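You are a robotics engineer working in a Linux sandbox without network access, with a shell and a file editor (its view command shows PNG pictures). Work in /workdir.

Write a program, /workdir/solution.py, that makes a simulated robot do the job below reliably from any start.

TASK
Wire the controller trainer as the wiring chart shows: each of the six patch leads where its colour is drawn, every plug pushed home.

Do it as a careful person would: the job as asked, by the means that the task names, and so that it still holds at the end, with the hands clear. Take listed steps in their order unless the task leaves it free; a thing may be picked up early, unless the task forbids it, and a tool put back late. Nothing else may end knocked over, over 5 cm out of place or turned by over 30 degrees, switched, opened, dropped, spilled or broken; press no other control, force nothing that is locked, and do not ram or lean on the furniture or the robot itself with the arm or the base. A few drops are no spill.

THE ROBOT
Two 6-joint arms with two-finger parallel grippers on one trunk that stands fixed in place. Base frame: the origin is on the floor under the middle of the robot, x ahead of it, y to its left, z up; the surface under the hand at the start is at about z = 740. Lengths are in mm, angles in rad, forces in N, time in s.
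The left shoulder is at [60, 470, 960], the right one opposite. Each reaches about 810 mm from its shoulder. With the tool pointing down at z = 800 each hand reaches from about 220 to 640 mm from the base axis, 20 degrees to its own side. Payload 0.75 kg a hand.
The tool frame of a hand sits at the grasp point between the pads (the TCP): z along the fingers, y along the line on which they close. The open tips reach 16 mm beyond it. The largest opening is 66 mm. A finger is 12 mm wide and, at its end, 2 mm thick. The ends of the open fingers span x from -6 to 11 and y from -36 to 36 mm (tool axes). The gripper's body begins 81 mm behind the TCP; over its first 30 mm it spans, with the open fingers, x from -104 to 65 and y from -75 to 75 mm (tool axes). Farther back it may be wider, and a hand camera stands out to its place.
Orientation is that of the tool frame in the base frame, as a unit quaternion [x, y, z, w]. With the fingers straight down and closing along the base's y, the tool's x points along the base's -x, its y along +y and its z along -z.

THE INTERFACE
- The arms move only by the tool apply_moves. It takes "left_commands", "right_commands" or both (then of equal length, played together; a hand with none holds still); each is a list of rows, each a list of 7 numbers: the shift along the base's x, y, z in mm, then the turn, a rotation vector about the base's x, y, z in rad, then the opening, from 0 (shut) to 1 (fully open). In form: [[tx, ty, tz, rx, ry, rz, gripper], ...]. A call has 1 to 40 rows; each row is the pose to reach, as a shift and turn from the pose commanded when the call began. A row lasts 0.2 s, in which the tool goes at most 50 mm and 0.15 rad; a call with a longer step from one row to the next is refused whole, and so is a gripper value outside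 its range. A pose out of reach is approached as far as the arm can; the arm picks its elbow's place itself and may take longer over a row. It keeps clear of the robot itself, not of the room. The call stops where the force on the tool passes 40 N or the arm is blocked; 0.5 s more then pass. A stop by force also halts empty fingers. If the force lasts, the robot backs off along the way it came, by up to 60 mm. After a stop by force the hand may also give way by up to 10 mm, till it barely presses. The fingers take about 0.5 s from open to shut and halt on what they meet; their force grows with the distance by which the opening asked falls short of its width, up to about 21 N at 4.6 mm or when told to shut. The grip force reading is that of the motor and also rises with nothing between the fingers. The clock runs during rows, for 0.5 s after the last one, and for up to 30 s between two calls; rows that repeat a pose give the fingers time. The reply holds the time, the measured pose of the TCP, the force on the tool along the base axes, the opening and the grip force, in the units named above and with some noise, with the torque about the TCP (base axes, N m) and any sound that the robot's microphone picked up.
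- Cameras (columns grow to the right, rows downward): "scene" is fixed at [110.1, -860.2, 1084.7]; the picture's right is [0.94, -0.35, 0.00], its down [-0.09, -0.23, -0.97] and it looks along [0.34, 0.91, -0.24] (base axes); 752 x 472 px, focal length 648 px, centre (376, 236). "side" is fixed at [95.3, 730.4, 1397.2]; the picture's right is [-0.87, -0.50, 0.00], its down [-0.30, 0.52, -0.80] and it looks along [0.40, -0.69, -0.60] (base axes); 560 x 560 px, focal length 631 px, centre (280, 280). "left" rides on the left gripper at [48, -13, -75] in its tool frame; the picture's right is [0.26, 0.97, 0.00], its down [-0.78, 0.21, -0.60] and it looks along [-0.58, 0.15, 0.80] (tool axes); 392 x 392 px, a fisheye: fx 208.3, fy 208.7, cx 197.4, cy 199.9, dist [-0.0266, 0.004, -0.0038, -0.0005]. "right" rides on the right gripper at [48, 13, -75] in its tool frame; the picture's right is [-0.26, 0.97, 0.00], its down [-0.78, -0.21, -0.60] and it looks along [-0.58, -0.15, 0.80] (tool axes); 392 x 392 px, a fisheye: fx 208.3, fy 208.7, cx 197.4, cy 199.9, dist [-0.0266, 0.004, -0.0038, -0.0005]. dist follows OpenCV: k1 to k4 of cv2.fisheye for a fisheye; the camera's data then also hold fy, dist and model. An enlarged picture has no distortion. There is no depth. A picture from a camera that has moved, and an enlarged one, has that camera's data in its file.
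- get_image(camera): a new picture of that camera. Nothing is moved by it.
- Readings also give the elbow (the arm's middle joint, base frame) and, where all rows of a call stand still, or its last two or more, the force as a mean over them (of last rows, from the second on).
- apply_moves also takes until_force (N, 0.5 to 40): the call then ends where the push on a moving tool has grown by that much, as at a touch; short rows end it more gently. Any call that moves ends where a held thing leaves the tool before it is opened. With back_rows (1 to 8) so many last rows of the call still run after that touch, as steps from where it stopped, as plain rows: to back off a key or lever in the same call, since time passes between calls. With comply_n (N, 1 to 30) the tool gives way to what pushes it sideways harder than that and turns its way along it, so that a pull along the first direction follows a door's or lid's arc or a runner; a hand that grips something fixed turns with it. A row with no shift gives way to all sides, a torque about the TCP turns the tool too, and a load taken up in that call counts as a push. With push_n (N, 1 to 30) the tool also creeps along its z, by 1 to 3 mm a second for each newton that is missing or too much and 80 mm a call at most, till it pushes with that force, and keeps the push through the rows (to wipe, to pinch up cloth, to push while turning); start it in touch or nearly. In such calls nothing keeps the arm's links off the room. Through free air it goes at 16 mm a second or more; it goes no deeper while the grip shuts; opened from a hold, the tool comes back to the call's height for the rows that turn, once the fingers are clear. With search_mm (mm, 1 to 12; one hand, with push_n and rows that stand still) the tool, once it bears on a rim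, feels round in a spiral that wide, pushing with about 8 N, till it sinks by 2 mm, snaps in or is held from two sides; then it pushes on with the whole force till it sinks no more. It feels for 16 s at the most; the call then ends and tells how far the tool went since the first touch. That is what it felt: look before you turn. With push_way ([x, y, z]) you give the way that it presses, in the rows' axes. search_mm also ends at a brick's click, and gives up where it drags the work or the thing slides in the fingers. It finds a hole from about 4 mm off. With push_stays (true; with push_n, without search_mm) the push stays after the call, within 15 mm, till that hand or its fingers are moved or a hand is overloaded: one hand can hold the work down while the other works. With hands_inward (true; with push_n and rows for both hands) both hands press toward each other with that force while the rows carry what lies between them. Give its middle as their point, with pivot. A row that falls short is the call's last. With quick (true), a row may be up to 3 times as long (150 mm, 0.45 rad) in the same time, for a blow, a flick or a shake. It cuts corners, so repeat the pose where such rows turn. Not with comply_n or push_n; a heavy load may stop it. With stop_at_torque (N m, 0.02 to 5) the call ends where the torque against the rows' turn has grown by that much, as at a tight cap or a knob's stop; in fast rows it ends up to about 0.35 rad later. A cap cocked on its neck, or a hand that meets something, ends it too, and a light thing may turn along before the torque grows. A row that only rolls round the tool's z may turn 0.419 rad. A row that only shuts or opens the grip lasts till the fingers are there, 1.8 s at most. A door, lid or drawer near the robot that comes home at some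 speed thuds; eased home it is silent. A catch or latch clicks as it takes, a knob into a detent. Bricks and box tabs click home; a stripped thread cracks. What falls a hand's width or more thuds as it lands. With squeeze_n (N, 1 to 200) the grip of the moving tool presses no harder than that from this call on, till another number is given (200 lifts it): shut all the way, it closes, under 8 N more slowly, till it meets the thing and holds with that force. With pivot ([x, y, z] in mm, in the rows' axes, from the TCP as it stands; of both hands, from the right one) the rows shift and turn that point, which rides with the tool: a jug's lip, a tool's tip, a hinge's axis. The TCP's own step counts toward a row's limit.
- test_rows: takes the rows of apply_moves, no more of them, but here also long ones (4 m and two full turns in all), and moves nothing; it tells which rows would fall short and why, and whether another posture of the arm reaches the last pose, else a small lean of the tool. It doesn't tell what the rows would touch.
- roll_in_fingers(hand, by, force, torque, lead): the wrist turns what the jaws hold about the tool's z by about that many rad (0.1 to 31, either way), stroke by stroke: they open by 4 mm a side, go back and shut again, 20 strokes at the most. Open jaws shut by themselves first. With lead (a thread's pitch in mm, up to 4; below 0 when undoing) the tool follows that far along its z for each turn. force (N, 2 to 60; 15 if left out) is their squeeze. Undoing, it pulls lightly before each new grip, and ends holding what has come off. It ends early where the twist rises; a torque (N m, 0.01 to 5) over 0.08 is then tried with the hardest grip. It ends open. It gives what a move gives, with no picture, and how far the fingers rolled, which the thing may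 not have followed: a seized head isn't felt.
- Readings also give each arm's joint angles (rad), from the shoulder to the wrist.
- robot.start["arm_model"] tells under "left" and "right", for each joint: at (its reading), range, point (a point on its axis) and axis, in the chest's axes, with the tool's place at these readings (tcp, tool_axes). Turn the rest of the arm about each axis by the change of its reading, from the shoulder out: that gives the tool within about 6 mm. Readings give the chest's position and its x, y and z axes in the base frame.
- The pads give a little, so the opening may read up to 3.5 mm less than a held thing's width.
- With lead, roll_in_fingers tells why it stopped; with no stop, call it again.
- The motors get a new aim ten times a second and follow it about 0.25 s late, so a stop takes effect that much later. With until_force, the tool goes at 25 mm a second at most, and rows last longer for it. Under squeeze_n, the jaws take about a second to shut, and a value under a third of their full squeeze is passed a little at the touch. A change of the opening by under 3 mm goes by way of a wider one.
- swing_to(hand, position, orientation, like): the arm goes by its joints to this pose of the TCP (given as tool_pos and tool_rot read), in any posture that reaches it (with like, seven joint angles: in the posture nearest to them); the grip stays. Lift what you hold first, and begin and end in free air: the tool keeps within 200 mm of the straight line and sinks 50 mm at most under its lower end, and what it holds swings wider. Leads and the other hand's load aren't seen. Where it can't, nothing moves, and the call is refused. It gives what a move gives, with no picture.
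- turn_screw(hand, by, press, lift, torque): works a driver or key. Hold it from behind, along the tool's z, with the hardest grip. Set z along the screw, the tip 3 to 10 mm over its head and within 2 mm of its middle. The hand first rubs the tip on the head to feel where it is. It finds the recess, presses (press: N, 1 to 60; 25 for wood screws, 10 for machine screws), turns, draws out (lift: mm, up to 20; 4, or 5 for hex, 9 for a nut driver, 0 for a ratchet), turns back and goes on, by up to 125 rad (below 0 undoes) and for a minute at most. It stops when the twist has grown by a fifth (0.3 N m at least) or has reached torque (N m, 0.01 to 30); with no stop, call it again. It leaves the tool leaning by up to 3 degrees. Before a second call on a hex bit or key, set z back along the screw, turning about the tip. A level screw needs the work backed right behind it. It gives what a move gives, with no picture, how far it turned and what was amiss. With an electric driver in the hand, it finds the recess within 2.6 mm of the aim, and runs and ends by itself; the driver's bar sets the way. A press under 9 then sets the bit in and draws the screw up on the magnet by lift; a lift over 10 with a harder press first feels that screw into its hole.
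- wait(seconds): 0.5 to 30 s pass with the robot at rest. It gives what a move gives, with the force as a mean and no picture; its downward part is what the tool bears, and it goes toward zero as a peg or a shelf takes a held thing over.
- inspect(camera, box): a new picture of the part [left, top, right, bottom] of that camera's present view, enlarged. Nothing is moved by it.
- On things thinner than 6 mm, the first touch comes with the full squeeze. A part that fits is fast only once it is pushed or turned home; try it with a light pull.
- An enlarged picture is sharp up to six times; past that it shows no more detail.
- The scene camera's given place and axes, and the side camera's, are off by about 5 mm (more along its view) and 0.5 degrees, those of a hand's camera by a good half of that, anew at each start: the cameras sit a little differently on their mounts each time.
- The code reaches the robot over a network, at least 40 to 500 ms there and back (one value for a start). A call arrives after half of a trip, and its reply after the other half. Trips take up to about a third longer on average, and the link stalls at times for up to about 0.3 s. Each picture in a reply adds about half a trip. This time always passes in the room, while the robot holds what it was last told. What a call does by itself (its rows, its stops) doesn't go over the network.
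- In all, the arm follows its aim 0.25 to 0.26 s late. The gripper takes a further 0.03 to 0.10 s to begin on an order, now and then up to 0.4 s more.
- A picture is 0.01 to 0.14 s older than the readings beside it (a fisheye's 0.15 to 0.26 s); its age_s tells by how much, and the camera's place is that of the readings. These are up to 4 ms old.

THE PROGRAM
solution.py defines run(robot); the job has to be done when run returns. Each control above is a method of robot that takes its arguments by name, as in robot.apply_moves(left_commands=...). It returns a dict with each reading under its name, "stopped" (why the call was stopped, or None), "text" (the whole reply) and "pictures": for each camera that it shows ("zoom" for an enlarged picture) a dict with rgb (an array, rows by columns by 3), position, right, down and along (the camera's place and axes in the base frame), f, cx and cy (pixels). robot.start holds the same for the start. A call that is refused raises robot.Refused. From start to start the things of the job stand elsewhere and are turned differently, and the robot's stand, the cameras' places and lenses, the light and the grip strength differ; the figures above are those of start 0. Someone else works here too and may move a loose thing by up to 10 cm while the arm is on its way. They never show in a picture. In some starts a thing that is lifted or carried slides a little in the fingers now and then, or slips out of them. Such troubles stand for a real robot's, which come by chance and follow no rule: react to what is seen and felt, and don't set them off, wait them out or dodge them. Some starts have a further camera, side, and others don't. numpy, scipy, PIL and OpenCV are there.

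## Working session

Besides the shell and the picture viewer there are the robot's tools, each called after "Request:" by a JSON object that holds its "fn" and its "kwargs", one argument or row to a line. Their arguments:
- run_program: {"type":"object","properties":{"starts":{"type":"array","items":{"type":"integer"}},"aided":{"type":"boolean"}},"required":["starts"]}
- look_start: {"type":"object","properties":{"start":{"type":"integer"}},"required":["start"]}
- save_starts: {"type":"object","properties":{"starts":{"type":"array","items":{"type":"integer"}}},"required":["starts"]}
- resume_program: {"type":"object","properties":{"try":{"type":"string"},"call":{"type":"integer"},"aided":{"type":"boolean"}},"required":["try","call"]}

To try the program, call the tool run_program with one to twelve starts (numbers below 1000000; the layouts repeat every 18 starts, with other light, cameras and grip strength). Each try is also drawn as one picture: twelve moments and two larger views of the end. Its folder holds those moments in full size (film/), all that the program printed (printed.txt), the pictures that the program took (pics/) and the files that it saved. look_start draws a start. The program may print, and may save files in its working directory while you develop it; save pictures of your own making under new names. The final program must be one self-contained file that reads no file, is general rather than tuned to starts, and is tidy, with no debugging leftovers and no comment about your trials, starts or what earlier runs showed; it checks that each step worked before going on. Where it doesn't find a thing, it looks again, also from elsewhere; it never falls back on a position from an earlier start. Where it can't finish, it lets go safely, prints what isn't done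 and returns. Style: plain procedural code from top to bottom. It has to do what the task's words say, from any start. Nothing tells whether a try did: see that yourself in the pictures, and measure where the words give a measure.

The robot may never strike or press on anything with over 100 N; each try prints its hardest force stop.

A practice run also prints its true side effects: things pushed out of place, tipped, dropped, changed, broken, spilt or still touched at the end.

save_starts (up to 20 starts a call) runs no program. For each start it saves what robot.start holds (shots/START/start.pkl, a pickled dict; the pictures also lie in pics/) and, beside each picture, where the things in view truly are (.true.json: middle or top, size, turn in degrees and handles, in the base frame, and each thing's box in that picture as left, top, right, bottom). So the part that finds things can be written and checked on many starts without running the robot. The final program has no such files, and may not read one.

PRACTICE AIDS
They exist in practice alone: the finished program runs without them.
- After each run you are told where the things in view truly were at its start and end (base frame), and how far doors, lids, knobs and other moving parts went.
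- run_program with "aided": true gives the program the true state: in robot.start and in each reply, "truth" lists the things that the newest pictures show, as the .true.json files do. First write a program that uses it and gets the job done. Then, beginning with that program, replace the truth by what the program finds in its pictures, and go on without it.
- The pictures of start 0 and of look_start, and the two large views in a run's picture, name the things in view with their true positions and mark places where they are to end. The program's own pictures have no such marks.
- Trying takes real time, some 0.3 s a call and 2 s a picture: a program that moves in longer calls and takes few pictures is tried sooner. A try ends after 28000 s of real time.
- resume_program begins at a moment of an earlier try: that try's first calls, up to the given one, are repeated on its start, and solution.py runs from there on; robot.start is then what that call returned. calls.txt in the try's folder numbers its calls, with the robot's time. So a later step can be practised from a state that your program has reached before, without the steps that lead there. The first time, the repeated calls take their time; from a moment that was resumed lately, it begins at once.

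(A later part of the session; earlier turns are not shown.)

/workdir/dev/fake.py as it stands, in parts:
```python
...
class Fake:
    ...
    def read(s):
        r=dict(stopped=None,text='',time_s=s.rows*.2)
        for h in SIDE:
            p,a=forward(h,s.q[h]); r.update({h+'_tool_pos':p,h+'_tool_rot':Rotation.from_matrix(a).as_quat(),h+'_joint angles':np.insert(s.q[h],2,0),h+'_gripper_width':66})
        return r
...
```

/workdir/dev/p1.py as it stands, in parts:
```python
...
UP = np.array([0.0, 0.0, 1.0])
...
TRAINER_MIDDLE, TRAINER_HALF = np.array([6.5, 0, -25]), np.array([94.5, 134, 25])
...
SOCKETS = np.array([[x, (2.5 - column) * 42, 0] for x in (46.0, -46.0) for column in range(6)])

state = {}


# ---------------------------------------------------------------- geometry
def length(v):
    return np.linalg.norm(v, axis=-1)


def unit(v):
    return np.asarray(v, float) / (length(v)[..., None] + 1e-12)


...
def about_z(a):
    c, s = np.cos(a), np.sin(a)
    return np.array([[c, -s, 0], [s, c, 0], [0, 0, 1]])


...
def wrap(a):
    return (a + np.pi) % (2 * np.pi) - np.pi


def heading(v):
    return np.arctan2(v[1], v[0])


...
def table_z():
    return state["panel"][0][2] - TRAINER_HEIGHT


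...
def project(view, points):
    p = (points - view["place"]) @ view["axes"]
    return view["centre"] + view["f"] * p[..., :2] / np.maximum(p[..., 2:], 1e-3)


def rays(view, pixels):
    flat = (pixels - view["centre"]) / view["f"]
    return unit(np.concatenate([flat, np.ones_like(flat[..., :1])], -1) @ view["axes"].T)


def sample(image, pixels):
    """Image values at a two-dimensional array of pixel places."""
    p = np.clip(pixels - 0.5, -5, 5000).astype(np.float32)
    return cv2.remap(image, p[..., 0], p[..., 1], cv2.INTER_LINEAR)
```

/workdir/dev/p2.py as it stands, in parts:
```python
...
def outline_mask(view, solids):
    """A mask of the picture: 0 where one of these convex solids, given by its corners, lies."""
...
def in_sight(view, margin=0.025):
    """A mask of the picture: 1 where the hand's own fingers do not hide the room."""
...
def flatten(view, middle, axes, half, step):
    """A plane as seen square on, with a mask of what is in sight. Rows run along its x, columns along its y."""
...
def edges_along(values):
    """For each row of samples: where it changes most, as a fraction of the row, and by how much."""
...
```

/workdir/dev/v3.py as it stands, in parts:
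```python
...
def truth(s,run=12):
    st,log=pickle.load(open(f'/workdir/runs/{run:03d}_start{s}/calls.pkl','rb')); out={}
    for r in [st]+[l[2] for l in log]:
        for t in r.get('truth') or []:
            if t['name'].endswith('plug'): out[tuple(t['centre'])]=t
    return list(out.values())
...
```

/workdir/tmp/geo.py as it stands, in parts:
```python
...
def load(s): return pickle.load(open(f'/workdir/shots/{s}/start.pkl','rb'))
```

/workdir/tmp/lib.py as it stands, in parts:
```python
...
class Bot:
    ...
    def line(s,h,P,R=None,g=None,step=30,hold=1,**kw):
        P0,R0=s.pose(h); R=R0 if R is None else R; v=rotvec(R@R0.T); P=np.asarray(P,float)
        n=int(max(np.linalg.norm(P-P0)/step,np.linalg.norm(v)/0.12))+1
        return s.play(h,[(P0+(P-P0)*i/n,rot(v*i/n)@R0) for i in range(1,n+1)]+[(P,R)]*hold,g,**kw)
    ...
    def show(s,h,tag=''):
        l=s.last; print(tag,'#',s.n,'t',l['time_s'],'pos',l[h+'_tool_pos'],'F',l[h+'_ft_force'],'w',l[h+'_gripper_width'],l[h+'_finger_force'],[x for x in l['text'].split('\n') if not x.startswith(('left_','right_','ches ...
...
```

```bash
cd /workdir; cat dev/p2.py; cat solution.py; cat dev/rec.py; cat dev/fake.py
```

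```text
from p1 import *
#CUT


def outline_mask(view, solids):
    """A mask of the picture: 0 where one of these convex solids, given by its corners, lies."""
    mask = np.ones(view["rgb"].shape[:2], np.uint8)
    for corners in solids:
        hull = cv2.convexHull(np.clip(project(view, np.array(corners, float)), -9000, 9000).astype(np.int32))
        cv2.fillConvexPoly(mask, hull, 0)
    return mask


def in_sight(view, margin=0.025):
    """A mask of the picture: 1 where the hand's own fingers do not hide the room."""
    eye, camera = mount(view["hand"], state["offsets"][view["hand"]][6:])
    solids = [[(x, side * (view["gap"] / 2 + y), z) for x0, x1, thick, z in part for x in (x0, x1) for y in (0, thick)]
              for side in (1, -1) for part in (FINGER[:4], FINGER[3:])]
    solids.append(list(itertools.product((-25, 22), (-60, 60), (-72, -78))))
    mask = outline_mask(dict(view, place=eye, axes=camera), solids)
    return (cv2.distanceTransform(mask, cv2.DIST_L2, 3) > margin * view["f"]).astype(np.float32)


def flatten(view, middle, axes, half, step):
    """A plane as seen square on, with a mask of what is in sight. Rows run along its x, columns along its y."""
    x, y = (step * np.arange(-int(h / step), int(h / step) + 1) for h in half)
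    pixels = project(view, middle + x[:, None, None] * axes[:, 0] + y[None, :, None] * axes[:, 1])
    shrink = step * view["f"] / length(middle - view["place"])
    image = cv2.GaussianBlur(view["rgb"].astype(np.float32), (0, 0), max(0.3, 0.35 * shrink))
    return sample(image, pixels), (sample(in_sight(view), pixels) > 0.99).astype(np.float32)


def edges_along(values):
    """For each row of samples: where it changes most, as a fraction of the row, and by how much."""
    rows = np.arange(len(values))
    k = np.clip(values.argmax(1), 1, values.shape[1] - 2)
    before, peak, after = values[rows, k - 1], values[rows, k], values[rows, k + 1]
    shift = np.clip(0.5 * (before - after) / np.minimum(before - 2 * peak + after, -1e-9), -1, 1)
    return (k + shift + 1) / (values.shape[1] + 1), peak


# ---------------------------------------------------------------- the trainer

def contrast(image, mask):
    """Local light and dark of a flattened picture, whatever the exposure."""
    grey = np.log(image.mean(-1) + 8)
    around = cv2.GaussianBlur(grey * mask, (0, 0), 5) / (cv2.GaussianBlur(mask, (0, 0), 5) + 1e-6)
    return cv2.GaussianBlur(np.tanh(3 * (grey - around)) * mask, (0, 0), 0.8)


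def drawn_panel():
    """The trainer's top as it is known before it has been seen: light fields with dark rings."""
    x, y = np.meshgrid(np.arange(-100, 101, 2.0), np.arange(-134, 135, 2.0), indexing="ij")
    image = np.where((np.abs(x) > 31) & (np.abs(x) < 86) & (np.abs(y) < 125), 200, 130)
    image[(np.abs(x) > 58) & (np.abs(x) < 83) & (np.abs(y) < 120)] = 140
    for socket in SOCKETS:
        image[np.hypot(x - socket[0], y - socket[1]) < RING] = 55
    return contrast(image[..., None].astype(np.float32), np.ones(x.shape, np.float32))


def match_panel(view, middle, axes, reach, swing):
    """Slides and turns the panel's pattern over the picture, near a pose; gives the best pose."""
    pattern = state["pattern"]
    half = np.array(pattern.shape) - 1.0 + reach
    best = (-np.inf, middle, axes)
    for angle in np.arange(-swing, swing + 0.01, 0.04):
        turned = axes @ about_z(angle)
        image, mask = flatten(view, middle, turned, half, 2)
        covered = cv2.matchTemplate(mask, pattern ** 2, cv2.TM_CCORR) + 0.1 * (pattern ** 2).sum()
        scores = cv2.matchTemplate(contrast(image, mask), pattern, cv2.TM_CCORR) / covered ** 0.75
        if scores.max() > best[0]:
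            shift = 2 * (np.array(np.unravel_index(scores.argmax(), scores.shape)) - np.array(scores.shape) // 2)
            best = (scores.max(), middle + turned[:, :2] @ shift, turned)
    return best[1:]


def likeness(view, middle, axes):
    """How well the picture agrees with the panel's pattern at this pose, from -1 to 1."""
    image, mask = flatten(view, middle, axes, np.array(state["pattern"].shape) - 1.0, 2)
    seen, pattern = contrast(image, mask), state["pattern"] * mask
    return (seen * pattern).sum() / np.sqrt((seen ** 2).sum() * (pattern ** 2).sum() + 1e-6)


def fit_rings(view, middle, axes, reaches=(6, 4, 2.5, 2), stiff=0.02):
    """Refines the panel's pose on the rims of its rings; also gives the share of each rim that fits."""
    outward = np.tile([about_z(a)[:, 0] for a in np.arange(32) * np.pi / 16], (12, 1))
    centres = np.repeat(SOCKETS, 32, 0)
    grey = cv2.GaussianBlur(view["rgb"].astype(np.float32).mean(-1), (0, 0), 0.7)
    mask = in_sight(view)
    pivot = SOCKETS[np.argmin(length((middle + SOCKETS @ axes.T - view["place"]) @ view["axes"][:, :2]))]

    def moved(x):
        turned = turn(x[3:] / 100) @ axes
        return middle + axes @ pivot - turned @ pivot + x[:3], turned

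    def misfit(x, index, directions, weight):
        m, a = moved(x)
        eye, d = (view["place"] - m) @ a, directions @ a
        return np.r_[weight * (length(eye - d * eye[2] / d[:, 2:] - centres[index]) - RING), stiff * x * np.repeat([0.2, 1], 3)]

    x = np.zeros(6)
    for reach in reaches:
        m, a = moved(x)
        radii = np.r_[RING + np.linspace(-reach, reach, 21), RING - 3, RING + 2.5]
        pixels = project(view, m + (centres[:, None] + radii[:, None] * outward[:, None]) @ a.T)
        values = sample(grey, pixels) + 5
        where, _ = edges_along(values[:, 2:21] - values[:, :19])
        dark, light = np.minimum(values[:, 21], values[:, :11].min(1)), values[:, [20, 22]].max(1)
        index = np.flatnonzero((sample(mask, pixels).min(1) > 0.99) & (light > 1.5 * dark))
        span = (pixels[:, 20] - pixels[:, 0])[index]
        rim = index, rays(view, pixels[index, 0] + where[index, None] * span), np.minimum(1, length(span) / (3 * reach))
        x = least_squares(misfit, x, args=rim, loss="cauchy", f_scale=reach / 8).x
    return (*moved(x), np.bincount(index[np.abs(misfit(x, *rim)[:-6]) < 0.4] // 32, minlength=12) / 32)


def locate_panel(view, middle, axes, reach, swing):
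    """The panel's pose in a picture, with the share of each ring's rim that fits and its likeness."""
    middle, axes, _ = fit_rings(view, *match_panel(view, middle, axes, reach, swing), reaches=(6, 4))
    options = []
    for columns in (0, -1, 1, -2, 2):
        found = fit_rings(view, middle + 42 * columns * axes[:, 1], axes, reaches=(3, 2))
        options.append((*found, likeness(view, *found[:2])))
    return max(options, key=lambda option: option[3] + 0.05 * option[2].sum())


def calibrate(sightings):
    """Finds the joints' offsets, the cameras' places on the hands and the trainer's pose from rings that were seen."""
    spread = np.tile([0.015, 0.008, 0.008, 0.04, 0.025, 0.025, 1.5, 1.5, 1.5], 2)

    def unpack(x):
        offsets = dict(zip(SIDE, (x[4:] * spread).reshape(2, 9)))
        return offsets, (x[:3] + UP * (TABLE_Z + TRAINER_HEIGHT), about_z(x[3] / 100))

    def misfit(x):
        offsets, (middle, axes) = unpack(x)
        errors = [x[4:], x[2:3] / 4]
        for hand, read, sockets, directions in sightings:
            eye, camera = camera_pose(hand, read, offsets[hand])
            errors.append(np.cross(middle + SOCKETS[sockets] @ axes.T - eye, directions @ camera.T).ravel() / 0.8)
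        return np.concatenate(errors)

    middle, axes = state["panel"]
    guess = np.r_[middle[:2], 0, 100 * heading(axes[:, 0]), np.zeros(18)]
    state["offsets"], state["panel"] = unpack(least_squares(misfit, guess, loss="soft_l1", f_scale=2).x)
    state['rms']=np.sqrt(np.mean(misfit(least_squares(misfit, guess, loss="soft_l1", f_scale=2).x)[19:]**2))*.8


def sight_trainer(hand, q, middle, axes, reach, swing, rings):
    """Looks at the trainer from these joint angles; gives the picture and what it shows, if so many rings are in it."""
    if not travel(hand, q, table_z() + 160):
        return None
    view = look(hand, around(middle, 130 + reach))
    middle, axes, shares, alike = locate_panel(view, middle, axes, reach + 10, swing)
    state['views'].append((view, middle, axes, shares, alike))
    sockets = np.flatnonzero(shares > 0.6)
    return (view, middle, axes, sockets) if alike > 0.7 and len(sockets) >= rings and axes[2, 2] > 0.98 else None


def find_trainer():
    """Finds the trainer, learns its look and calibrates both arms on it; tells whether that worked."""
    state["pattern"] = drawn_panel()
    level = TABLE_Z + TRAINER_HEIGHT
    places = [("right", 440, -20), ("right", 440, -170), ("left", 440, 110), ("left", 420, 270), ("right", 420, -330)]
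    while places:
        hand, x, y = places.pop(0)
        park(OTHER[hand])
        target = np.array([x, y, level])
        options = view_poses(hand, target, 370)
        found = options and sight_trainer(hand, options[0], target, np.eye(3), 170, 0.52, 6)
        for q in (view_poses(hand, found[1], 320)[:5] if found else []):
            if len(found[3]) < 12:
                found = sight_trainer(hand, q, found[1], found[2], 60, 0.08, 12) or found
        if found and len(found[3]) == 12:
            break
    else:
        return False
    state["panel"] = found[1] * FLAT + level * UP, about_z(heading(found[2][:, 0]))
    sightings, flats = [], []
    for hand in (hand, OTHER[hand]):
        park(OTHER[hand])
        visited = [joints(hand)]
        for distance, slant in ((300, 0.25), (250, 0.5), (260, 0), (230, 0.75), (280, 0.25), (240, 0.5), (0, 0)):
            if found:
                view, middle, axes, sockets = found
                directions = unit(middle + SOCKETS[sockets] @ axes.T - view["place"]) @ view["axes"]
                sightings.append((view["hand"], view["read"], sockets, directions))
                calibrate(sightings)
                flats.append(flatten(view, middle, axes, np.array(state["pattern"].shape) - 1.0, 2))
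                state["pattern"] = sum(contrast(*flat) for flat in flats) / np.maximum(sum(m for _, m in flats), 1)
            options = distance and view_poses(hand, state["panel"][0], distance, (slant, slant + 0.25))
            found = None
            if options:
                visited.append(max(options, key=lambda q: min(np.abs(q - v).sum() for v in visited)))
                found = sight_trainer(hand, visited[-1], *state["panel"], 45, 0.08, 6)
        if sum(sighting[0] == hand for sighting in sightings) < 3:
            return False
    state['sightings']=sightings
    return True


def begin(robot):
    level = TABLE_Z + TRAINER_HEIGHT
    state.clear()
    state.update(robot=robot, reading=robot.start, gap={hand: OPENING for hand in SIDE},
                 offsets={hand: np.zeros(9) for hand in SIDE}, seated={}, views=[],
                 panel=(np.array([450.0, 0, level]), np.eye(3)),
                 chart=(np.array([800.0, 0, 800]), np.eye(3), np.array([160.0, 350, 250])))
import sys, pickle, os, time; sys.path.insert(0,'/workdir/dev')
from p2 import *
from rec import Rec
def run(robot):
    robot=Rec(robot); begin(robot); t=time.time()
    ok=find_trainer(); print(ok,state['panel'][0],state.get('rms'),state['reading']['time_s'],time.time()-t,state.get('note'))
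    print(*[f'{v[0]["hand"][0]}{v[4]:.2f}/{(v[3]>.6).sum()}' for v in state['views']])
    print({h:o*([100]*6+[1]*3) for h,o in state['offsets'].items()})
    views=[]; m,a=state['panel']
    for h in ('left','right'):
        park(OTHER[h]); s=SIDE[h]
        for x,y in ((-130,0),(-70,250),(70,250),(70,430),(-70,430)):
            C=m+[x,s*y,-44]; o=view_poses(h,C,300)
            if not o: print('no view',h,x,y); continue
            travel(h,o[0],table_z()+160); views.append(look(h,around(C,200)))
        o=view_poses(h,m+[200,0,60],330,(0.9,1.05))
        if o: travel(h,o[0],table_z()+160); views.append(look(h,around(m+[200,0,60],250)+[[0,0,150],[0,0,-100]]*4))
    print(state.get('note'))
    pickle.dump((views,{k:v for k,v in state.items() if k not in('robot','reading')}),open('views.pkl','wb')); robot.save()
import pickle, numpy as np
np.set_printoptions(precision=2,suppress=True,linewidth=170)
class Rec:
    def __init__(s,robot): s.r=robot; s.start=robot.start; s.Refused=robot.Refused; s.log=[]; s.truth=robot.start.get('truth'); s.n=0
    def __getattr__(s,name):
        def f(**kw):
            r=getattr(s.r,name)(**kw); s.n+=1
            s.log.append((name,kw,{k:v for k,v in r.items() if k!='pictures'}))
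            if r.get('truth'): s.truth=r['truth']
            return r
        return f
    def save(s): pickle.dump(({k:v for k,v in s.start.items() if k!='pictures'},s.log),open('calls.pkl','wb'))
# kinematic stand-in for checking the planner without the simulator
import sys,pickle,time
from p2 import *
np.set_printoptions(precision=2,suppress=True,linewidth=170)
class Fake:
    def __init__(s,start):
        s.start=start; s.q={h:np.delete(start[h+'_joint angles'],2) for h in SIDE}; s.rows=0
    def read(s):
        r=dict(stopped=None,text='',time_s=s.rows*.2)
        for h in SIDE:
            p,a=forward(h,s.q[h]); r.update({h+'_tool_pos':p,h+'_tool_rot':Rotation.from_matrix(a).as_quat(),h+'_joint angles':np.insert(s.q[h],2,0),h+'_gripper_width':66})
        return r
    def apply_moves(s,**kw):
        for h in SIDE:
            if h+'_commands' in kw:
                p,a=forward(h,s.q[h])
                for row in kw[h+'_commands']: s.q[h]=inverse(h,p+row[:3],turn(row[3:6])@a,s.q[h]); s.rows+=1
        return s.read()
if __name__=='__main__':
  for st in (0,13,5,4):
    r=Fake(pickle.load(open(f'/workdir/shots/{st}/start.pkl','rb'))); begin(r); m=pickle.load(open('/workdir/tmp/trainers.pkl','rb'))[st][0]; m[2]=790; state['panel']=(m,np.eye(3))
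    for h in SIDE:
        t=time.time(); park(OTHER[h]); visited=[]
        for distance, slants in ((300, (0, 0.25)), (250, (0.5,)), (260, (0, 0.25, 0.5)), (230, (0.75,)), (280, (0.25, 0.5)), (240, (0.5, 0.75))):
            options = view_poses(h, m, distance, slants)
            if not options: print('none'); continue
            visited.append(max(options, key=lambda q: min([np.abs(q - v).sum() for v in visited], default=0)))
            n=r.rows; print(st,h,len(options),visited[-1],travel(h,visited[-1],900),r.rows-n,state.pop('note',''),round(time.time()-t,2))
        print([len(view_poses(h,m+[x,SIDE[h]*y,-44],300)) for x,y in ((-130,0),(-70,250),(70,250),(70,430),(-70,430))],len(view_poses(h,m+[200,0,60],330,(0.9,1.05))))
```

```bash
cd /workdir; cat tmp/fitplug.py; cat tmp/sheet.py; for f in v1 v2 v3 v4 aims; do echo "--- $f"; cat dev/$f.py; done
```

```text
from geo import *
from fitp import sample, rot
from scipy.spatial.transform import Rotation as Rot
from scipy.optimize import least_squares
PROF=np.array([(0,.8),(2,1.9),(13.99,1.9),(14,5.2),(15,6.1),(44,6.1),(47,3.8),(57,2.6)])
def outline(T,u,C,smax=57,dr=0):
    """points on the outline and outward directions; u points from tip to cable"""
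    v=C-(T+20*u); a=v@u; v=v-a*u; v/=np.linalg.norm(v); w=np.cross(u,v)
    s=np.r_[np.arange(3,12,1.),np.arange(16,44,1.),44.8,45.5,46.2,np.arange(49,56.5,1.)]; s=s[s<smax]
    r=np.interp(s,*PROF.T); r=r+dr*(r>6); slope=np.interp(s+.1,*PROF.T)-np.interp(s-.1,*PROF.T)
    P=[T+s[:,None]*u+k*r[:,None]*w for k in (1,-1)]; N=[k*w-5*slope[:,None]*u for k in (1,-1)]
    f=np.radians(np.r_[-60:61:8.]); P.append(T+14*u+5.2*(np.sin(f)[:,None]*w+np.cos(f)[:,None]*v)); N.append(np.tile(-u,(len(f),1)))
    P.append(T+np.array([-.4,0,.4])[:,None]*w); N.append(np.tile(-u,(3,1)))
    return np.vstack(P),np.vstack(N)
def fitplug(c,T,u,reaches=(4,2,1,0.7),smax=57,wp=0.01,wa=0.01,freer=False):
    g=np.log(cv2.GaussianBlur(c['rgb'].astype(np.float32),(0,0),0.8)+10); C=np.array(c['position']); dr=0
    for reach in reaches:
        P,N=outline(T,u,C,smax,dr); t=np.linspace(-reach,reach,int(reach*12)+3)
        uv=project(c,P[:,None]+t[None,:,None]*N[:,None]/np.linalg.norm(N,axis=1)[:,None,None])
        v=np.stack([sample(g[...,k],uv) for k in range(3)],-1)
        dv=np.nan_to_num(np.linalg.norm(v[:,2:]-v[:,:-2],axis=-1)); 
        k=np.clip((dv*np.exp(-.5*(t[1:-1]/reach)**2)).argmax(1),1,dv.shape[1]-2); i=np.arange(len(k)); y0,y1,y2=dv[i,k-1],dv[i,k],dv[i,k+1]
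        off=np.clip(0.5*(y0-y2)/np.minimum(y0-2*y1+y2,-1e-9),-1,1)
        e=uv[i,k+1]+off[:,None]*(uv[i,k+2]-uv[i,k])/2
        n=(uv[:,-1]-uv[:,0])/(2*reach); n/=(n**2).sum(1)[:,None]; wt=np.clip(y1/0.1,0,1)
        e1=np.cross(u,C-T); e1/=np.linalg.norm(e1); e2=np.cross(u,e1)
        def pose(x): un=u+(x[3]*e1+x[4]*e2)/30; un/=np.linalg.norm(un); return T+20*u+x[:3]-20*un,un
        def res(x):
            Tn,un=pose(x); return np.r_[wt*((project(c,outline(Tn,un,C,smax,dr+x[5]*freer)[0])-e)*n).sum(1),x[:3]*wp,x[3:]*wa]
        s=least_squares(res,np.zeros(6),loss='cauchy',f_scale=reach/6); T,u=pose(s.x); dr+=s.x[5]*freer
    r=s.fun[:-6]; return T,u,((np.abs(r)<0.2)&(wt>.5)).mean(),np.median(np.abs(r)),dr
def drawplug(c,T,u,k=2):
    im=cv2.resize(c['rgb'][...,::-1].copy(),None,fx=k,fy=k)
    for uv in project(c,outline(T,u,np.array(c['position']))[0]): cv2.circle(im,(int(uv[0]*k),int(uv[1]*k)),1,(0,0,255),-1)
    return im
if __name__=='__main__':
    import pickle
    np.set_printoptions(precision=2,suppress=True); ims=[]
    for run,idxs in (('004_start2',None),('005_start2',None)):
        log=pickle.load(open(f'/workdir/runs/{run}/log.pkl','rb')); last=None
        for name,kw,r in log:
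            if 'left_tool_pos' in r: last=r
            if name=='inspect' and kw['camera']=='left' and kw['box'][0]==130:
                c=r['pictures']['zoom']; P=np.array(last['left_tool_pos']); R=Rot.from_quat(last['left_tool_rot']).as_matrix()
                if run[:3]=='004': u=-np.array([np.cos(.157),np.sin(.157),0]); T=np.array([423,165,746.])-28.5*u
                else: u=-R@[np.sin(.873),0,np.cos(.873)]; T=P+R@[-2,0,12]-28.5*u
                best=max((fitplug(c,T+[dx,dy,0],u,freer=run[:3]=='004') for dx in (-4,0,4) for dy in (-4,0,4)),key=lambda b:b[2])
                T,u=best[:2]; print(run,T,u,best[2:],'tool',R.T@(T-P),R.T@u,np.degrees(np.arctan2(-(R.T@u)[0],-(R.T@u)[2])), 'cam',R.T@(c['position']-P)); ims.append(cv2.resize(drawplug(c,T,u),(500,500)))
    while len(ims)%3: ims.append(ims[0]*0)
    cv2.imwrite('a.png',np.vstack([np.hstack(ims[i:i+3]) for i in range(0,len(ims),3)]))
import sys,glob,cv2,numpy as np,os
# usage: sheet.py run [first last] [height] [cols]
run=sorted(glob.glob(f'/workdir/runs/{int(sys.argv[1]):03d}_*'))[0]
a,b=(int(sys.argv[2]),int(sys.argv[3])) if len(sys.argv)>3 else (1,99999)
H=int(sys.argv[4]) if len(sys.argv)>4 else 392
fs=[f for f in sorted(glob.glob(run+'/pics/*.png'),key=lambda f:int(os.path.basename(f).split('_')[0])) if a<=int(os.path.basename(f).split('_')[0])<=b]
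rows=[[]];W=1570
for f in fs:
    im=cv2.imread(f); im=cv2.resize(im,(im.shape[1]*H//im.shape[0],H),interpolation=cv2.INTER_AREA)
    cv2.putText(im,os.path.basename(f)[:-4],(3,14),0,0.5,(0,255,255),1)
    if sum(i.shape[1] for i in rows[-1])+im.shape[1]>W: rows.append([])
    rows[-1].append(im)
rows=[np.hstack(r) for r in rows]; w=max(r.shape[1] for r in rows)
cv2.imwrite('/workdir/tmp/a.png',np.vstack([np.pad(r,((0,0),(0,w-r.shape[1]),(0,0))) for r in rows])); print(len(fs))
--- v1
from p2 import *
import pickle
np.set_printoptions(precision=2,suppress=True,linewidth=170)
ims=[]
for s,idx in ((8,(7,8,9,11)),(9,(1,2,3,4))):
    views,st=pickle.load(open(f'/workdir/runs/012_start{s}/views.pkl','rb')); state.update(st); state['pattern']=drawn_panel()
    for i in idx:
        v,m,a,sh,l=st['views'][i]
        im=v['rgb'][...,::-1].copy(); im[in_sight(v)<.5]//=2
        for p in project(v,m+SOCKETS@a.T): cv2.circle(im,tuple(np.clip(p,-999,999).astype(int)),3,(0,0,255),-1)
        ims.append(im); print(s,i,m,l,[round(likeness(v,m+k*42*a[:,1],a),2) for k in (-1,0,1)])
cv2.imwrite('/workdir/tmp/a.png',np.vstack([np.hstack(ims[:4]),np.hstack(ims[4:])]))
--- v2
from p2 import *
import pickle,glob
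np.set_printoptions(precision=2,suppress=True,linewidth=170)
ims=[]
for s in (0,1,2,4,5,7,11,12,14,15):
    views,st=pickle.load(open(f'/workdir/runs/012_start{s}/views.pkl','rb')); state.update(st)
    m,a=state['panel']; acc=0; w=0
    for v in views:
        if v['axes'][2,2]>-0.6 and 0: continue
        im,mask=flatten(v,np.array([450,m[1],746]),np.eye(3),(270,640),1.65)
        X,Y=np.meshgrid(np.arange(im.shape[0])*1.65+180,np.arange(im.shape[1])*1.65-640+m[1],indexing='ij')
        k=mask*np.exp(-np.hypot(X-v['place'][0],Y-v['place'][1])/12); acc=acc+im*k[...,None]; w=w+k
    im=(acc/(w[...,None]+1e-60))[::-1,::-1,::-1].astype(np.uint8).copy(); cv2.putText(im,str(s),(5,20),0,.7,(0,0,255),2); ims.append(im)
cv2.imwrite('/workdir/tmp/a.png',np.vstack([np.hstack(ims[i:i+2]) for i in range(0,10,2)]))
--- v3
from p2 import *
import pickle,glob
np.set_printoptions(precision=2,suppress=True,linewidth=170)
def truth(s,run=12):
    st,log=pickle.load(open(f'/workdir/runs/{run:03d}_start{s}/calls.pkl','rb')); out={}
    for r in [st]+[l[2] for l in log]:
        for t in r.get('truth') or []:
            if t['name'].endswith('plug'): out[tuple(t['centre'])]=t
    return list(out.values())
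if __name__=='__main__':
  print(truth(0)[0])
  acc={}
  for s in (0,1,2,4,5,7,11,12,14,15):
    views,st=pickle.load(open(f'/workdir/runs/012_start{s}/views.pkl','rb')); state.update(st); T=truth(s); tints=[]
    for v in views:
        if v['place'][2]<990: continue
        for t in T:
            c=np.array(t['centre'],float); a=about_z(np.radians(t['yaw'])+np.pi/2)
            im,mask=flatten(v,c,a,(40,30),1)
            if mask.min()<1 or free_space(np.linspace(c,v['place'],40)).min()<15: continue
            L=np.log(im+10); bg=np.median(L.reshape(-1,3),0); d=L[30:51,28:33].reshape(-1,3)-bg
            f=np.c_[d[:,0]-d[:,1],d[:,2]-d[:,1],d.mean(1)]; acc.setdefault(t['name'],[]).append(np.median(f,0)); tints.append((v['hand']=='left',bg[0]-bg[1],bg[2]-bg[1]))
    tints=np.array(tints); print(s,[ (tints[tints[:,0]==k,1:].mean(0),tints[tints[:,0]==k,1:].std(0)) for k in (0,1)])
  for k,a in acc.items(): print(k,len(a),np.percentile(a,[5,50,95],axis=0).T.tolist() and np.percentile(a,[5,50,95],axis=0).T)
--- v4
from p2 import *
import pickle
ims=[]
for s in (0,5,7,15):
    views,st=pickle.load(open(f'/workdir/runs/012_start{s}/views.pkl','rb')); state.update(st)
    for v in (views[5],views[11]): ims.append(v['rgb'][...,::-1]); print(s,v['place'].round(),v['f'])
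cv2.imwrite('/workdir/tmp/a.png',np.vstack([np.hstack(ims[:4]),np.hstack(ims[4:])]))
--- aims
import sys,pickle,glob
from p1 import *
np.set_printoptions(precision=1,suppress=True,linewidth=170)
st,log=pickle.load(open(glob.glob(f'/workdir/runs/{int(sys.argv[1]):03d}_*')[0]+'/calls.pkl','rb'))
h='left'; state['reading']=st; P,R=read_pose(h)
for name,kw,r in log:
    if h+'_commands' in kw: row=np.array(kw[h+'_commands'][-1]); P=P+row[:3]; R=turn(row[3:6])@R
    if 'left_tool_pos' not in r: continue
    state['reading']=r; q=read_joints(h); Pm,Rm=read_pose(h)
    print(name[:5],len(kw.get(h+'_commands',[])),np.round(q,2),'aim-q',(inverse(h,P,R,q)-q)*1000,'dP',P-Pm,'dR tool',1000*turn_of(Rm.T@R),'F',r[h+'_ft_force'],[x for x in r['text'].split('\n') if not x.startswith(('left_','right_','chest','time_s'))])
```

View /workdir/start0/pics/000_side.png

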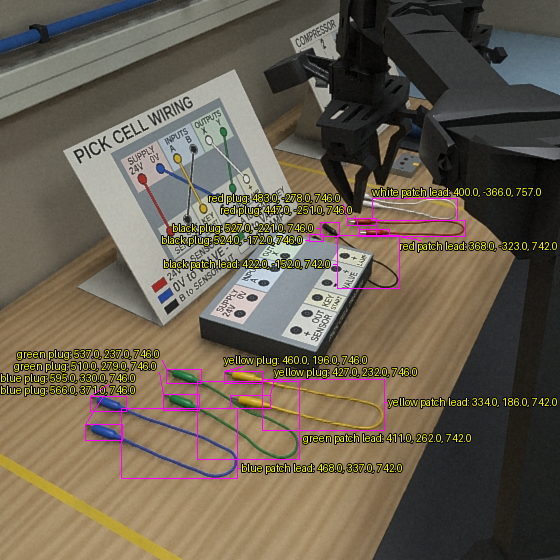

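View /workdir/start0/pics/000_scene.png

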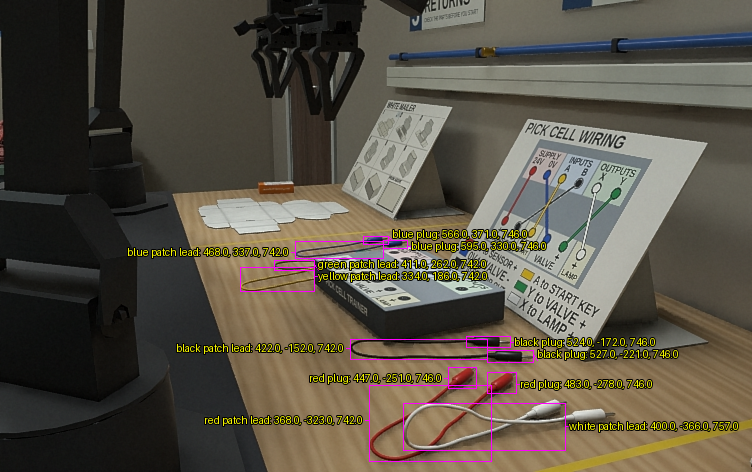

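```bash
cd /workdir/dev; python v2.py; python -c "
import cv2; im=cv2.imread('/workdir/tmp/a.png'); print(im.shape)"
```

```text
(1635, 1550, 3)
```

View /workdir/tmp/a.png

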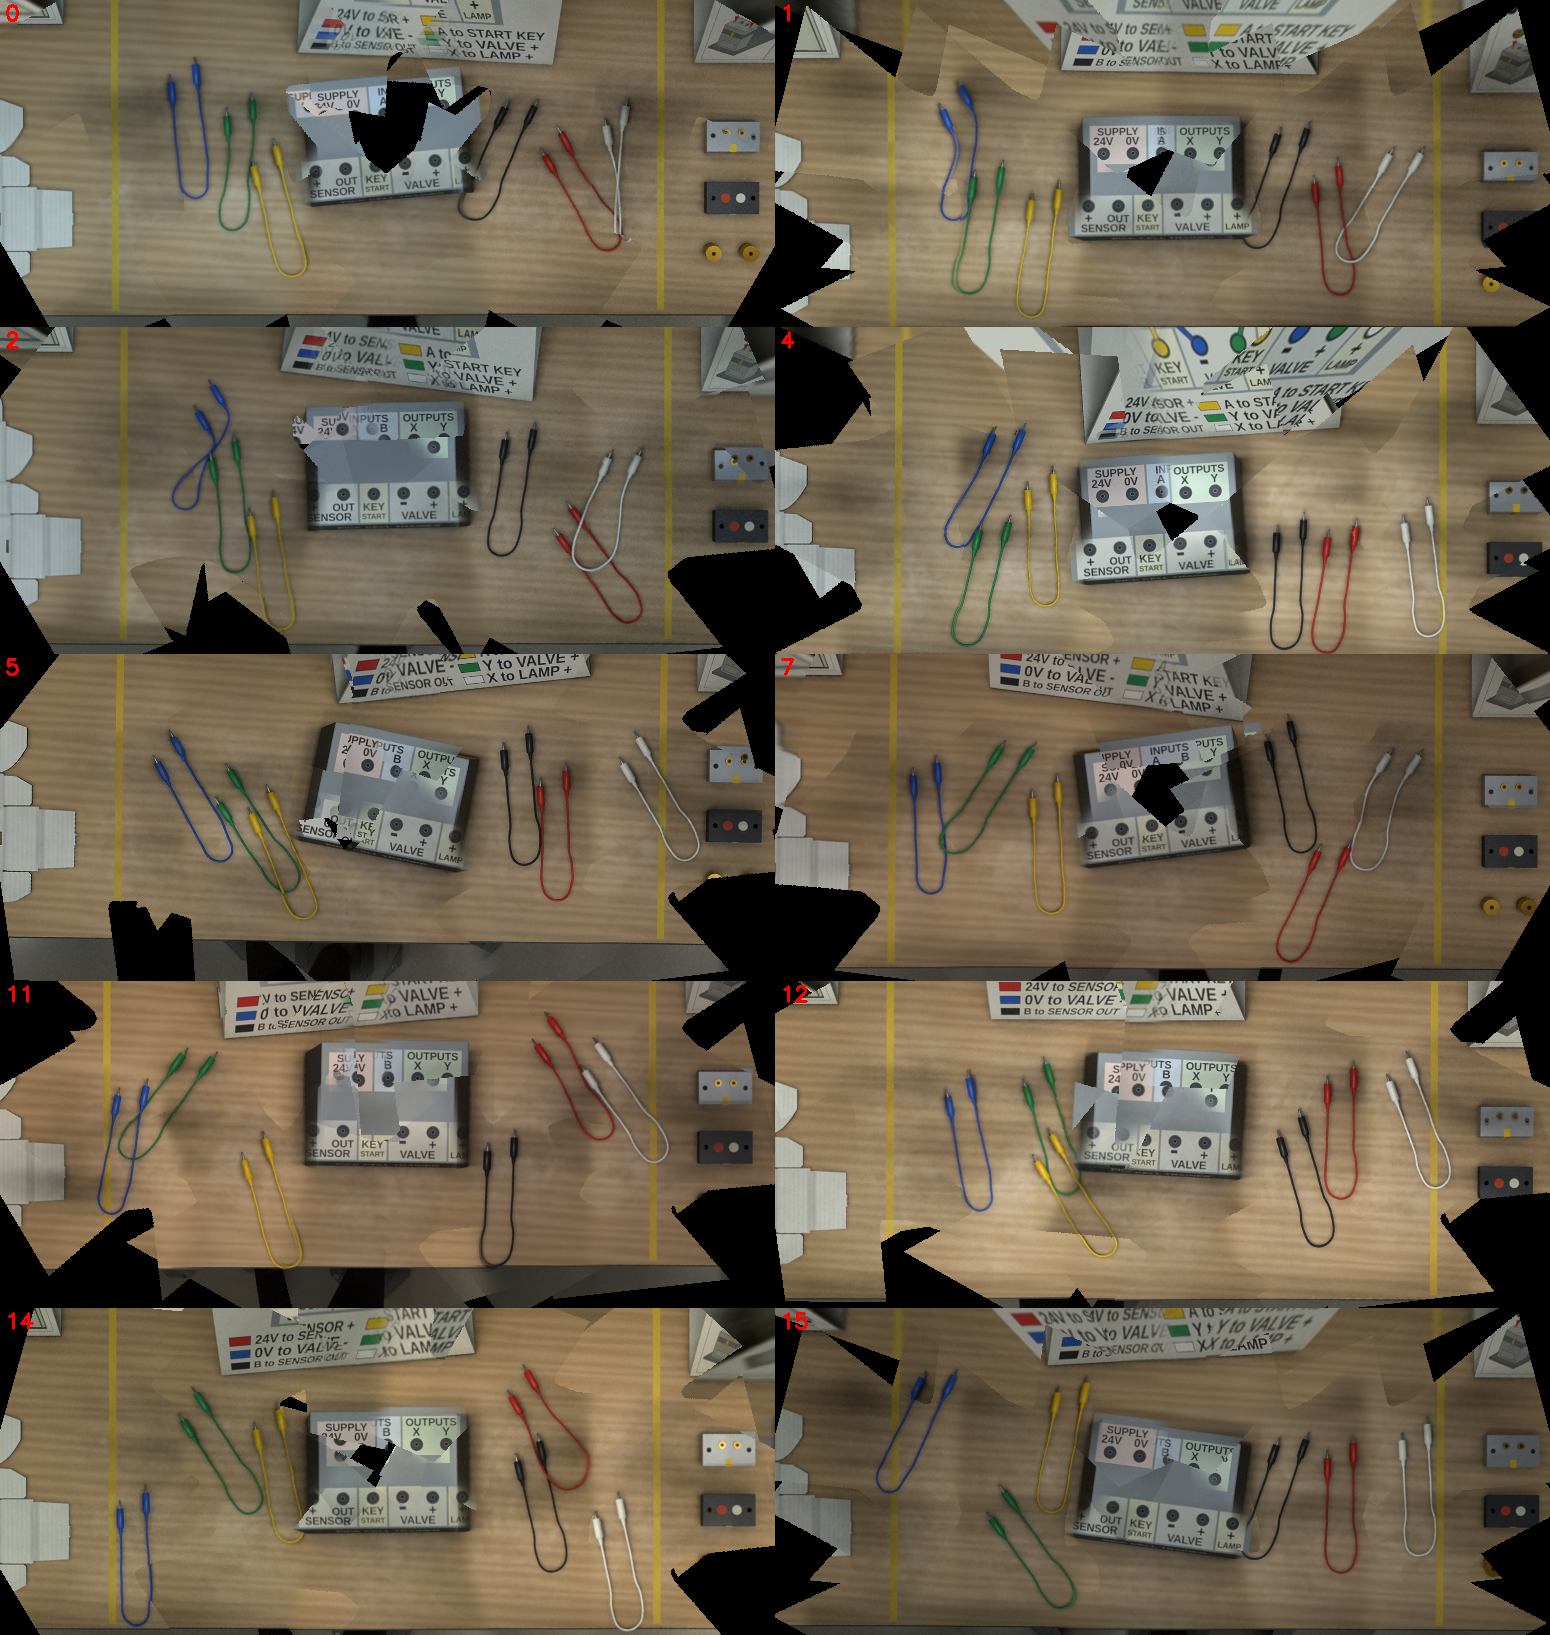

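```bash
cd /workdir/dev; cat > p3.py <<'EOF'
from p2 import *
#CUT


# ---------------------------------------------------------------- seeing plugs

def tints(rgb):
    """Red against green, blue against green and lightness, as logarithms."""
    log = np.log(rgb + np.float32(10))
    return np.stack([log[..., 0] - log[..., 1], log[..., 2] - log[..., 1], 0.5 * log.mean(-1)], -1)


def box_corners(middle, axes, half):
    return middle + np.array(list(itertools.product(*zip(-half, half)))) @ axes.T


def top_view(view, middle, radius):
    """The level plane through a point from above: tints against the wood, and a mask of where loose things show."""
    panel, axes = state["panel"]
    solids = [box_corners(panel + axes @ (SOCKETS[socket] + 22 * UP), axes, np.array([7, 7, 24]))
              for socket in state["seated"]]
    on_table = middle[2] < panel[2] - 20
    if on_table:
        solids += [box_corners(panel + axes @ TRAINER_MIDDLE, axes, TRAINER_HALF + 2), box_corners(*state["chart"])]
    image, mask = flatten(view, middle, np.eye(3), (radius, radius), STEP, outline_mask(view, solids))
    image = tints(image)
    if on_table and mask.sum() > 0.3 * mask.size:
        state["wood"].setdefault(view["hand"], []).append(np.median(image[mask > 0], axis=0))
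    image -= np.median(state["wood"].get(view["hand"], [WOOD]), axis=0)
    light = np.where(mask > 0, image[..., 2], np.median(image[mask > 0, 2]) if mask.any() else 0)
    image[..., 2] -= cv2.medianBlur(np.clip(128 + 128 * light, 0, 255).astype(np.uint8), 45) / 128 - 1
    return image, mask


def share_of(colour, image):
    """How much each pixel looks like a lead of this colour, from 0 to 1."""
    tint = np.array(COLOURS[colour], np.float32)
    amount = np.clip(image @ tint / (tint @ tint), 0, 1.5)
    return np.minimum(amount, 1) * np.exp(-(length(image - amount[..., None] * tint) / (0.1 + 0.2 * length(tint))) ** 2)


def plug_pattern(angle):
    """Weights that add up to 1 over a lying plug, and to less over a cable or a broad patch of its colour."""
    x, y = np.meshgrid(*[STEP * np.arange(-28, 29)] * 2, indexing="ij")
    s, across = 30 - x * np.cos(angle) - y * np.sin(angle), np.abs(y * np.cos(angle) - x * np.sin(angle))
    parts = ((0.45, 15, 44, 0, 3), (0.45, 15, 44, 3, 5.3), (0.2, 46, 62, 0, 2), (-0.6, 2, 11.5, 2.5, 8),
             (-0.2, 2, 11.5, 0, 2.5), (-0.8, 12, 44, 8.5, 12), (-0.3, 50, 62, 5, 9))
    masks = [(weight, (s0 <= s) & (s <= s1) & (a0 <= across) & (across < a1)) for weight, s0, s1, a0, a1 in parts]
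    return sum(weight * mask / mask.sum() for weight, mask in masks).astype(np.float32) / 1.1


def spot_plugs(view, colour, middle, radius):
    """Likely plugs of a colour that lie level about a point: their score, tip and pin direction, the best first."""
    image, mask = top_view(view, middle, radius)
    share = share_of(colour, image)
    angles = np.arange(36) * np.pi / 18
    scores = np.array([cv2.filter2D(share * mask, -1, np.maximum(pattern, 0))
                       + cv2.filter2D(np.maximum(share * mask, 0.2 - mask), -1, np.minimum(pattern, 0))
                       for pattern in map(plug_pattern, angles)])
    best, found = scores.max(0), []
    while best.max() > 0.25 and len(found) < 4:
        row, column = np.unravel_index(best.argmax(), best.shape)
        pin = about_z(angles[scores[:, row, column].argmax()])[:, 0]
        place = middle + STEP * np.array([row - len(best) // 2, column - len(best) // 2, 0])
        found.append((best.max(), place + 30 * pin, pin))
        ends = [(int(column + k * pin[1] / STEP), int(row + k * pin[0] / STEP)) for k in (-22, 18)]
        cv2.line(best, *ends, 0, int(18 / STEP))
    return found


def plug_outline(tip, pin, eye, last):
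    """Points on a plug's outline as seen from an eye, up to a distance from its tip, and their outward directions."""
    side = unit(np.cross(pin, eye - tip))
    front = np.cross(side, pin)
    s = np.r_[3:12, 16:44, 44.8, 45.5, 46.2, 49:57]
    s = s[s < last, None]
    radius = np.interp(s, *PLUG.T)
    slope = np.interp(s + 0.5, *PLUG.T) - np.interp(s - 0.5, *PLUG.T)
    arc = np.radians(np.r_[-60:61:8])[:, None]
    points = [tip - s * pin + radius * side, tip - s * pin - radius * side,
              tip - 14 * pin + 5.2 * (np.sin(arc) * side + np.cos(arc) * front), tip + np.c_[[-0.4, 0, 0.4]] * side]
    return np.vstack(points), unit(np.vstack([slope * pin + side, slope * pin - side, np.tile(pin, (len(arc) + 3, 1))]))


def fit_plug(view, tip, pin, last=57, reaches=(4, 2, 1, 0.7), stiff=0.002):
    """Fits a plug's outline to the picture; gives the share of it that fits, its tip and its pin direction."""
    image = cv2.GaussianBlur(tints(view["rgb"].astype(np.float32)) * np.float32([1, 1, 2.5]), (0, 0), 0.9)
    mask, eye = in_sight(view, 0.005), view["place"]
    sight = unit(tip - 25 * pin - eye)
    side = unit(np.cross(pin, sight))
    frame = np.array([side, np.cross(sight, side), sight])
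    hold = np.array([0.01, 0.01, stiff * length(tip - eye), 0.01, stiff * length(tip - eye)])

    def moved(x):
        way = unit(pin + (x[3] * side + x[4] * np.cross(side, pin)) / 25)
        return tip - 25 * pin + x[:3] @ frame + 25 * way, way

    def misfit(x, edges, normals, weight):
        outline = project(view, plug_outline(*moved(x), eye, last)[0])
        return np.r_[weight * ((outline - edges) * normals).sum(1), hold * x]

    x = np.zeros(5)
    for reach in reaches:
        points, outward = plug_outline(*moved(x), eye, last)
        offsets = np.linspace(-1, 1, int(12 * reach) + 5)
        pixels = project(view, points[:, None] + reach * offsets[:, None] * outward[:, None])
        values = sample(image, pixels)
        where, strength = edges_along(length(values[:, 2:] - values[:, :-2]) * np.exp(-0.5 * offsets[1:-1] ** 2))
        span = pixels[:, -1] - pixels[:, 0]
        seen = sample(mask, pixels).min(1) > 0.99
        edges = (pixels[:, 0] + where[:, None] * span, 2 * reach * span / (length(span)[:, None] ** 2 + 1e-6),
                 np.clip(strength / 0.06, 0, 1) * seen)
        x = least_squares(misfit, x, args=edges, loss="cauchy", f_scale=reach / 6, max_nfev=12).x
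    fits = (np.abs(misfit(x, *edges)[:-5]) < 0.25) & (edges[2] > 0.4)
    return (fits.sum() / max(seen.sum(), 0.6 * len(seen)), *moved(x))
EOF
python - <<'EOF'
import re
s=open('p1.py').read()
s=s.replace('''
state = {}
''','''
PLUG = np.array([(0, 0.7), (2, 1.6), (13.99, 1.6), (14, 5.2), (15, 6.05), (44, 6.05), (47, 3.8), (57, 2.6)])  # radius by length
WOOD = (0.14, -0.24, 2.4)  # tints of the table, and those of the leads against it
COLOURS = {"red": (0.85, 0.15, -0.24), "blue": (-0.58, 0.81, -0.18), "yellow": (0.05, -0.93, -0.08),
           "black": (-0.14, 0.21, -0.49), "white": (-0.14, 0.24, 0.1), "green": (-0.89, -0.26, -0.24)}
STEP = 1.5  # mm for each pixel of a top view

state = {}
''')
open('p1.py','w').write(s)
s=open('p2.py').read()
s=s.replace('def flatten(view, middle, axes, half, step):','def flatten(view, middle, axes, half, step, shown=1):')
s=s.replace('(sample(in_sight(view), pixels) > 0.99)','(sample(in_sight(view) * shown, pixels) > 0.99)')
s=s.replace('seated={}, views=[],','seated={}, wood={}, views=[],')
open('p2.py','w').write(s)
EOF
cat > v5.py <<'EOF'
from p3 import *
from v3 import truth
import pickle,time
tp={};fp={}; ims=[]
for s in (0,1,2,4,5,7,11,12,14,15):
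    views,st=pickle.load(open(f'/workdir/runs/012_start{s}/views.pkl','rb')); state.update(st); state['wood']={}; T=truth(s); m,a=state['panel']
    got={}
    for v in views:
        if v['place'][2]<990: continue
        d=rays(v,np.array(v['rgb'].shape[1::-1])/2); C=v['place']+d*(table_z()+6-v['place'][2])/d[2]
        for c in COLOURS:
            t0=time.time()
            for sc,tip,pin in spot_plugs(v,c,C,200):
                mid=tip-28.5*pin
                if abs(mid[1]-m[1])>480 or mid[0]>640: continue
                if c=='white': print(s,'white',round(sc,2),(mid-m)[:2].round(),np.degrees(heading(pin)).round()); continue
                k=[t for t in T if t['name']==c+' plug' and length((mid-t['centre'])[:2])<14]
                if k:
                    e=np.degrees(wrap(heading(pin)-np.radians(k[0]['yaw']+90))); tp.setdefault(c,[]).append((sc,e)); got[tuple(k[0]['centre'])]=max(sc,got.get(tuple(k[0]['centre']),0))
                else: fp.setdefault(c,[]).append((s,round(float(sc),2),(mid-m)[:2].round().tolist()))
    print(s,'best',[(t['name'][:3],round(float(got.get(tuple(t['centre']),0)),2)) for t in T],round(time.time()-t0,2))
for c in tp: a=np.array(tp[c]); print(c,len(a),np.percentile(a[:,0],[5,50,95]),(np.abs(a[:,1])>20).sum(),sorted(fp.get(c,[]),key=lambda f:-f[1])[:6],len(fp.get(c,[])))
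EOF
python v5.py > /tmp/o.txt; grep -v white /tmp/o.txt; grep white /tmp/o.txt | awk '$3>0.4' | head -70 | paste - - - 
```

```text
0 best [('red', 0.76), ('red', 0.78), ('blu', 0.78), ('blu', 0.6), ('bla', 0.4), ('bla', 0.43), ('yel', 0.84), ('yel', 0.8), ('gre', 0.77), ('gre', 0.75)] 0.47
1 best [('red', 0.78), ('red', 0.79), ('blu', 0.79), ('blu', 0.75), ('bla', 0.55), ('bla', 0.54), ('yel', 0.89), ('yel', 0.86), ('gre', 0.86), ('gre', 0.85)] 0.5
2 best [('red', 0.65), ('red', 0.61), ('blu', 0.78), ('blu', 0.0), ('bla', 0.52), ('bla', 0.52), ('yel', 0.86), ('yel', 0.84), ('gre', 0.86), ('gre', 0.84)] 0.45
4 best [('red', 0.72), ('red', 0.69), ('blu', 0.77), ('blu', 0.75), ('bla', 0.49), ('bla', 0.53), ('yel', 0.86), ('yel', 0.85), ('gre', 0.81), ('gre', 0.8)] 0.58
5 best [('red', 0.76), ('red', 0.74), ('blu', 0.74), ('blu', 0.77), ('bla', 0.49), ('bla', 0.52), ('yel', 0.84), ('yel', 0.86), ('gre', 0.81), ('gre', 0.78)] 0.47
7 best [('red', 0.75), ('red', 0.75), ('blu', 0.73), ('blu', 0.77), ('bla', 0.35), ('bla', 0.0), ('yel', 0.88), ('yel', 0.83), ('gre', 0.83), ('gre', 0.79)] 0.55
11 best [('red', 0.56), ('red', 0.0), ('blu', 0.79), ('blu', 0.8), ('bla', 0.49), ('bla', 0.5), ('yel', 0.83), ('yel', 0.84), ('gre', 0.0), ('gre', 0.58)] 0.56
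12 best [('red', 0.75), ('red', 0.72), ('blu', 0.77), ('blu', 0.73), ('bla', 0.47), ('bla', 0.56), ('yel', 0.87), ('yel', 0.82), ('gre', 0.78), ('gre', 0.79)] 0.54
14 best [('red', 0.56), ('red', 0.0), ('blu', 0.78), ('blu', 0.78), ('bla', 0.54), ('bla', 0.58), ('yel', 0.87), ('yel', 0.58), ('gre', 0.78), ('gre', 0.0)] 0.49
15 best [('red', 0.77), ('red', 0.73), ('blu', 0.73), ('blu', 0.76), ('bla', 0.54), ('bla', 0.54), ('yel', 0.69), ('yel', 0.0), ('gre', 0.8), ('gre', 0.8)] 0.51
blue 44 [0.5  0.73 0.79] 1 [(4, 0.53, [164.0, 83.0]), (4, 0.49, [169.0, 133.0]), (1, 0.48, [93.0, 346.0]), (2, 0.35, [59.0, 289.0]), (5, 0.35, [-48.0, 263.0]), (2, 0.32, [52.0, 288.0])] 44
yellow 50 [0.42 0.78 0.87] 0 [(4, 0.62, [-194.0, 433.0]), (7, 0.58, [-247.0, -454.0]), (0, 0.57, [-256.0, -450.0]), (2, 0.57, [-255.0, -463.0]), (5, 0.57, [-208.0, -451.0]), (7, 0.56, [-244.0, 448.0])] 211
green 52 [0.45 0.78 0.85] 2 [(11, 0.44, [71.0, 353.0]), (15, 0.38, [-62.0, 212.0]), (5, 0.37, [-4.0, 262.0]), (14, 0.37, [69.0, 322.0]), (5, 0.36, [-96.0, 221.0]), (14, 0.35, [111.0, 293.0])] 49
red 61 [0.38 0.7  0.77] 3 [(14, 0.41, [109.0, -218.0]), (0, 0.4, [-7.0, -302.0]), (4, 0.34, [-30.0, -315.0]), (14, 0.34, [-8.0, -277.0]), (7, 0.33, [-251.0, -226.0]), (12, 0.33, [-109.0, -274.0])] 73
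black 50 [0.33 0.49 0.55] 2 [(4, 0.64, [148.0, 90.0]), (4, 0.62, [149.0, 109.0]), (14, 0.41, [26.0, -263.0]), (11, 0.4, [-256.0, -276.0]), (4, 0.36, [-299.0, 389.0]), (14, 0.36, [23.0, -264.0])] 73
0 white 0.43 [  54. -392.] -10.0	0 white 0.45 [  53. -392.] -10.0	0 white 0.41 [  51. -390.] -10.0
0 white 0.58 [  22. -361.] 10.0	1 white 0.43 [  41. -374.] -30.0	1 white 0.56 [  46. -418.] -30.0
2 white 0.46 [  15. -362.] -30.0	2 white 0.45 [  19. -412.] -30.0	4 white 0.43 [140. 110.] 90.0
4 white 0.5 [ -11. -400.] 10.0	4 white 0.44 [ 168. -274.] -80.0	4 white 0.5 [  -8. -401.] 10.0
4 white 0.48 [  22. -440.] 10.0	4 white 0.45 [145. 126.] -140.0	5 white 0.45 [  54. -394.] 30.0
7 white 0.51 [  69. -415.] -30.0	11 white 0.47 [ 105. -356.] 30.0	11 white 0.52 [  57. -331.] 40.0
11 white 0.48 [ 102. -352.] 40.0	12 white 0.42 [  54. -380.] 20.0	12 white 0.41 [  54. -380.] 20.0
12 white 0.48 [  52. -378.] 20.0	12 white 0.46 [  91. -411.] 20.0	14 white 0.54 [ -78. -346.] 10.0
14 white 0.51 [ -45. -383.] 10.0		
```

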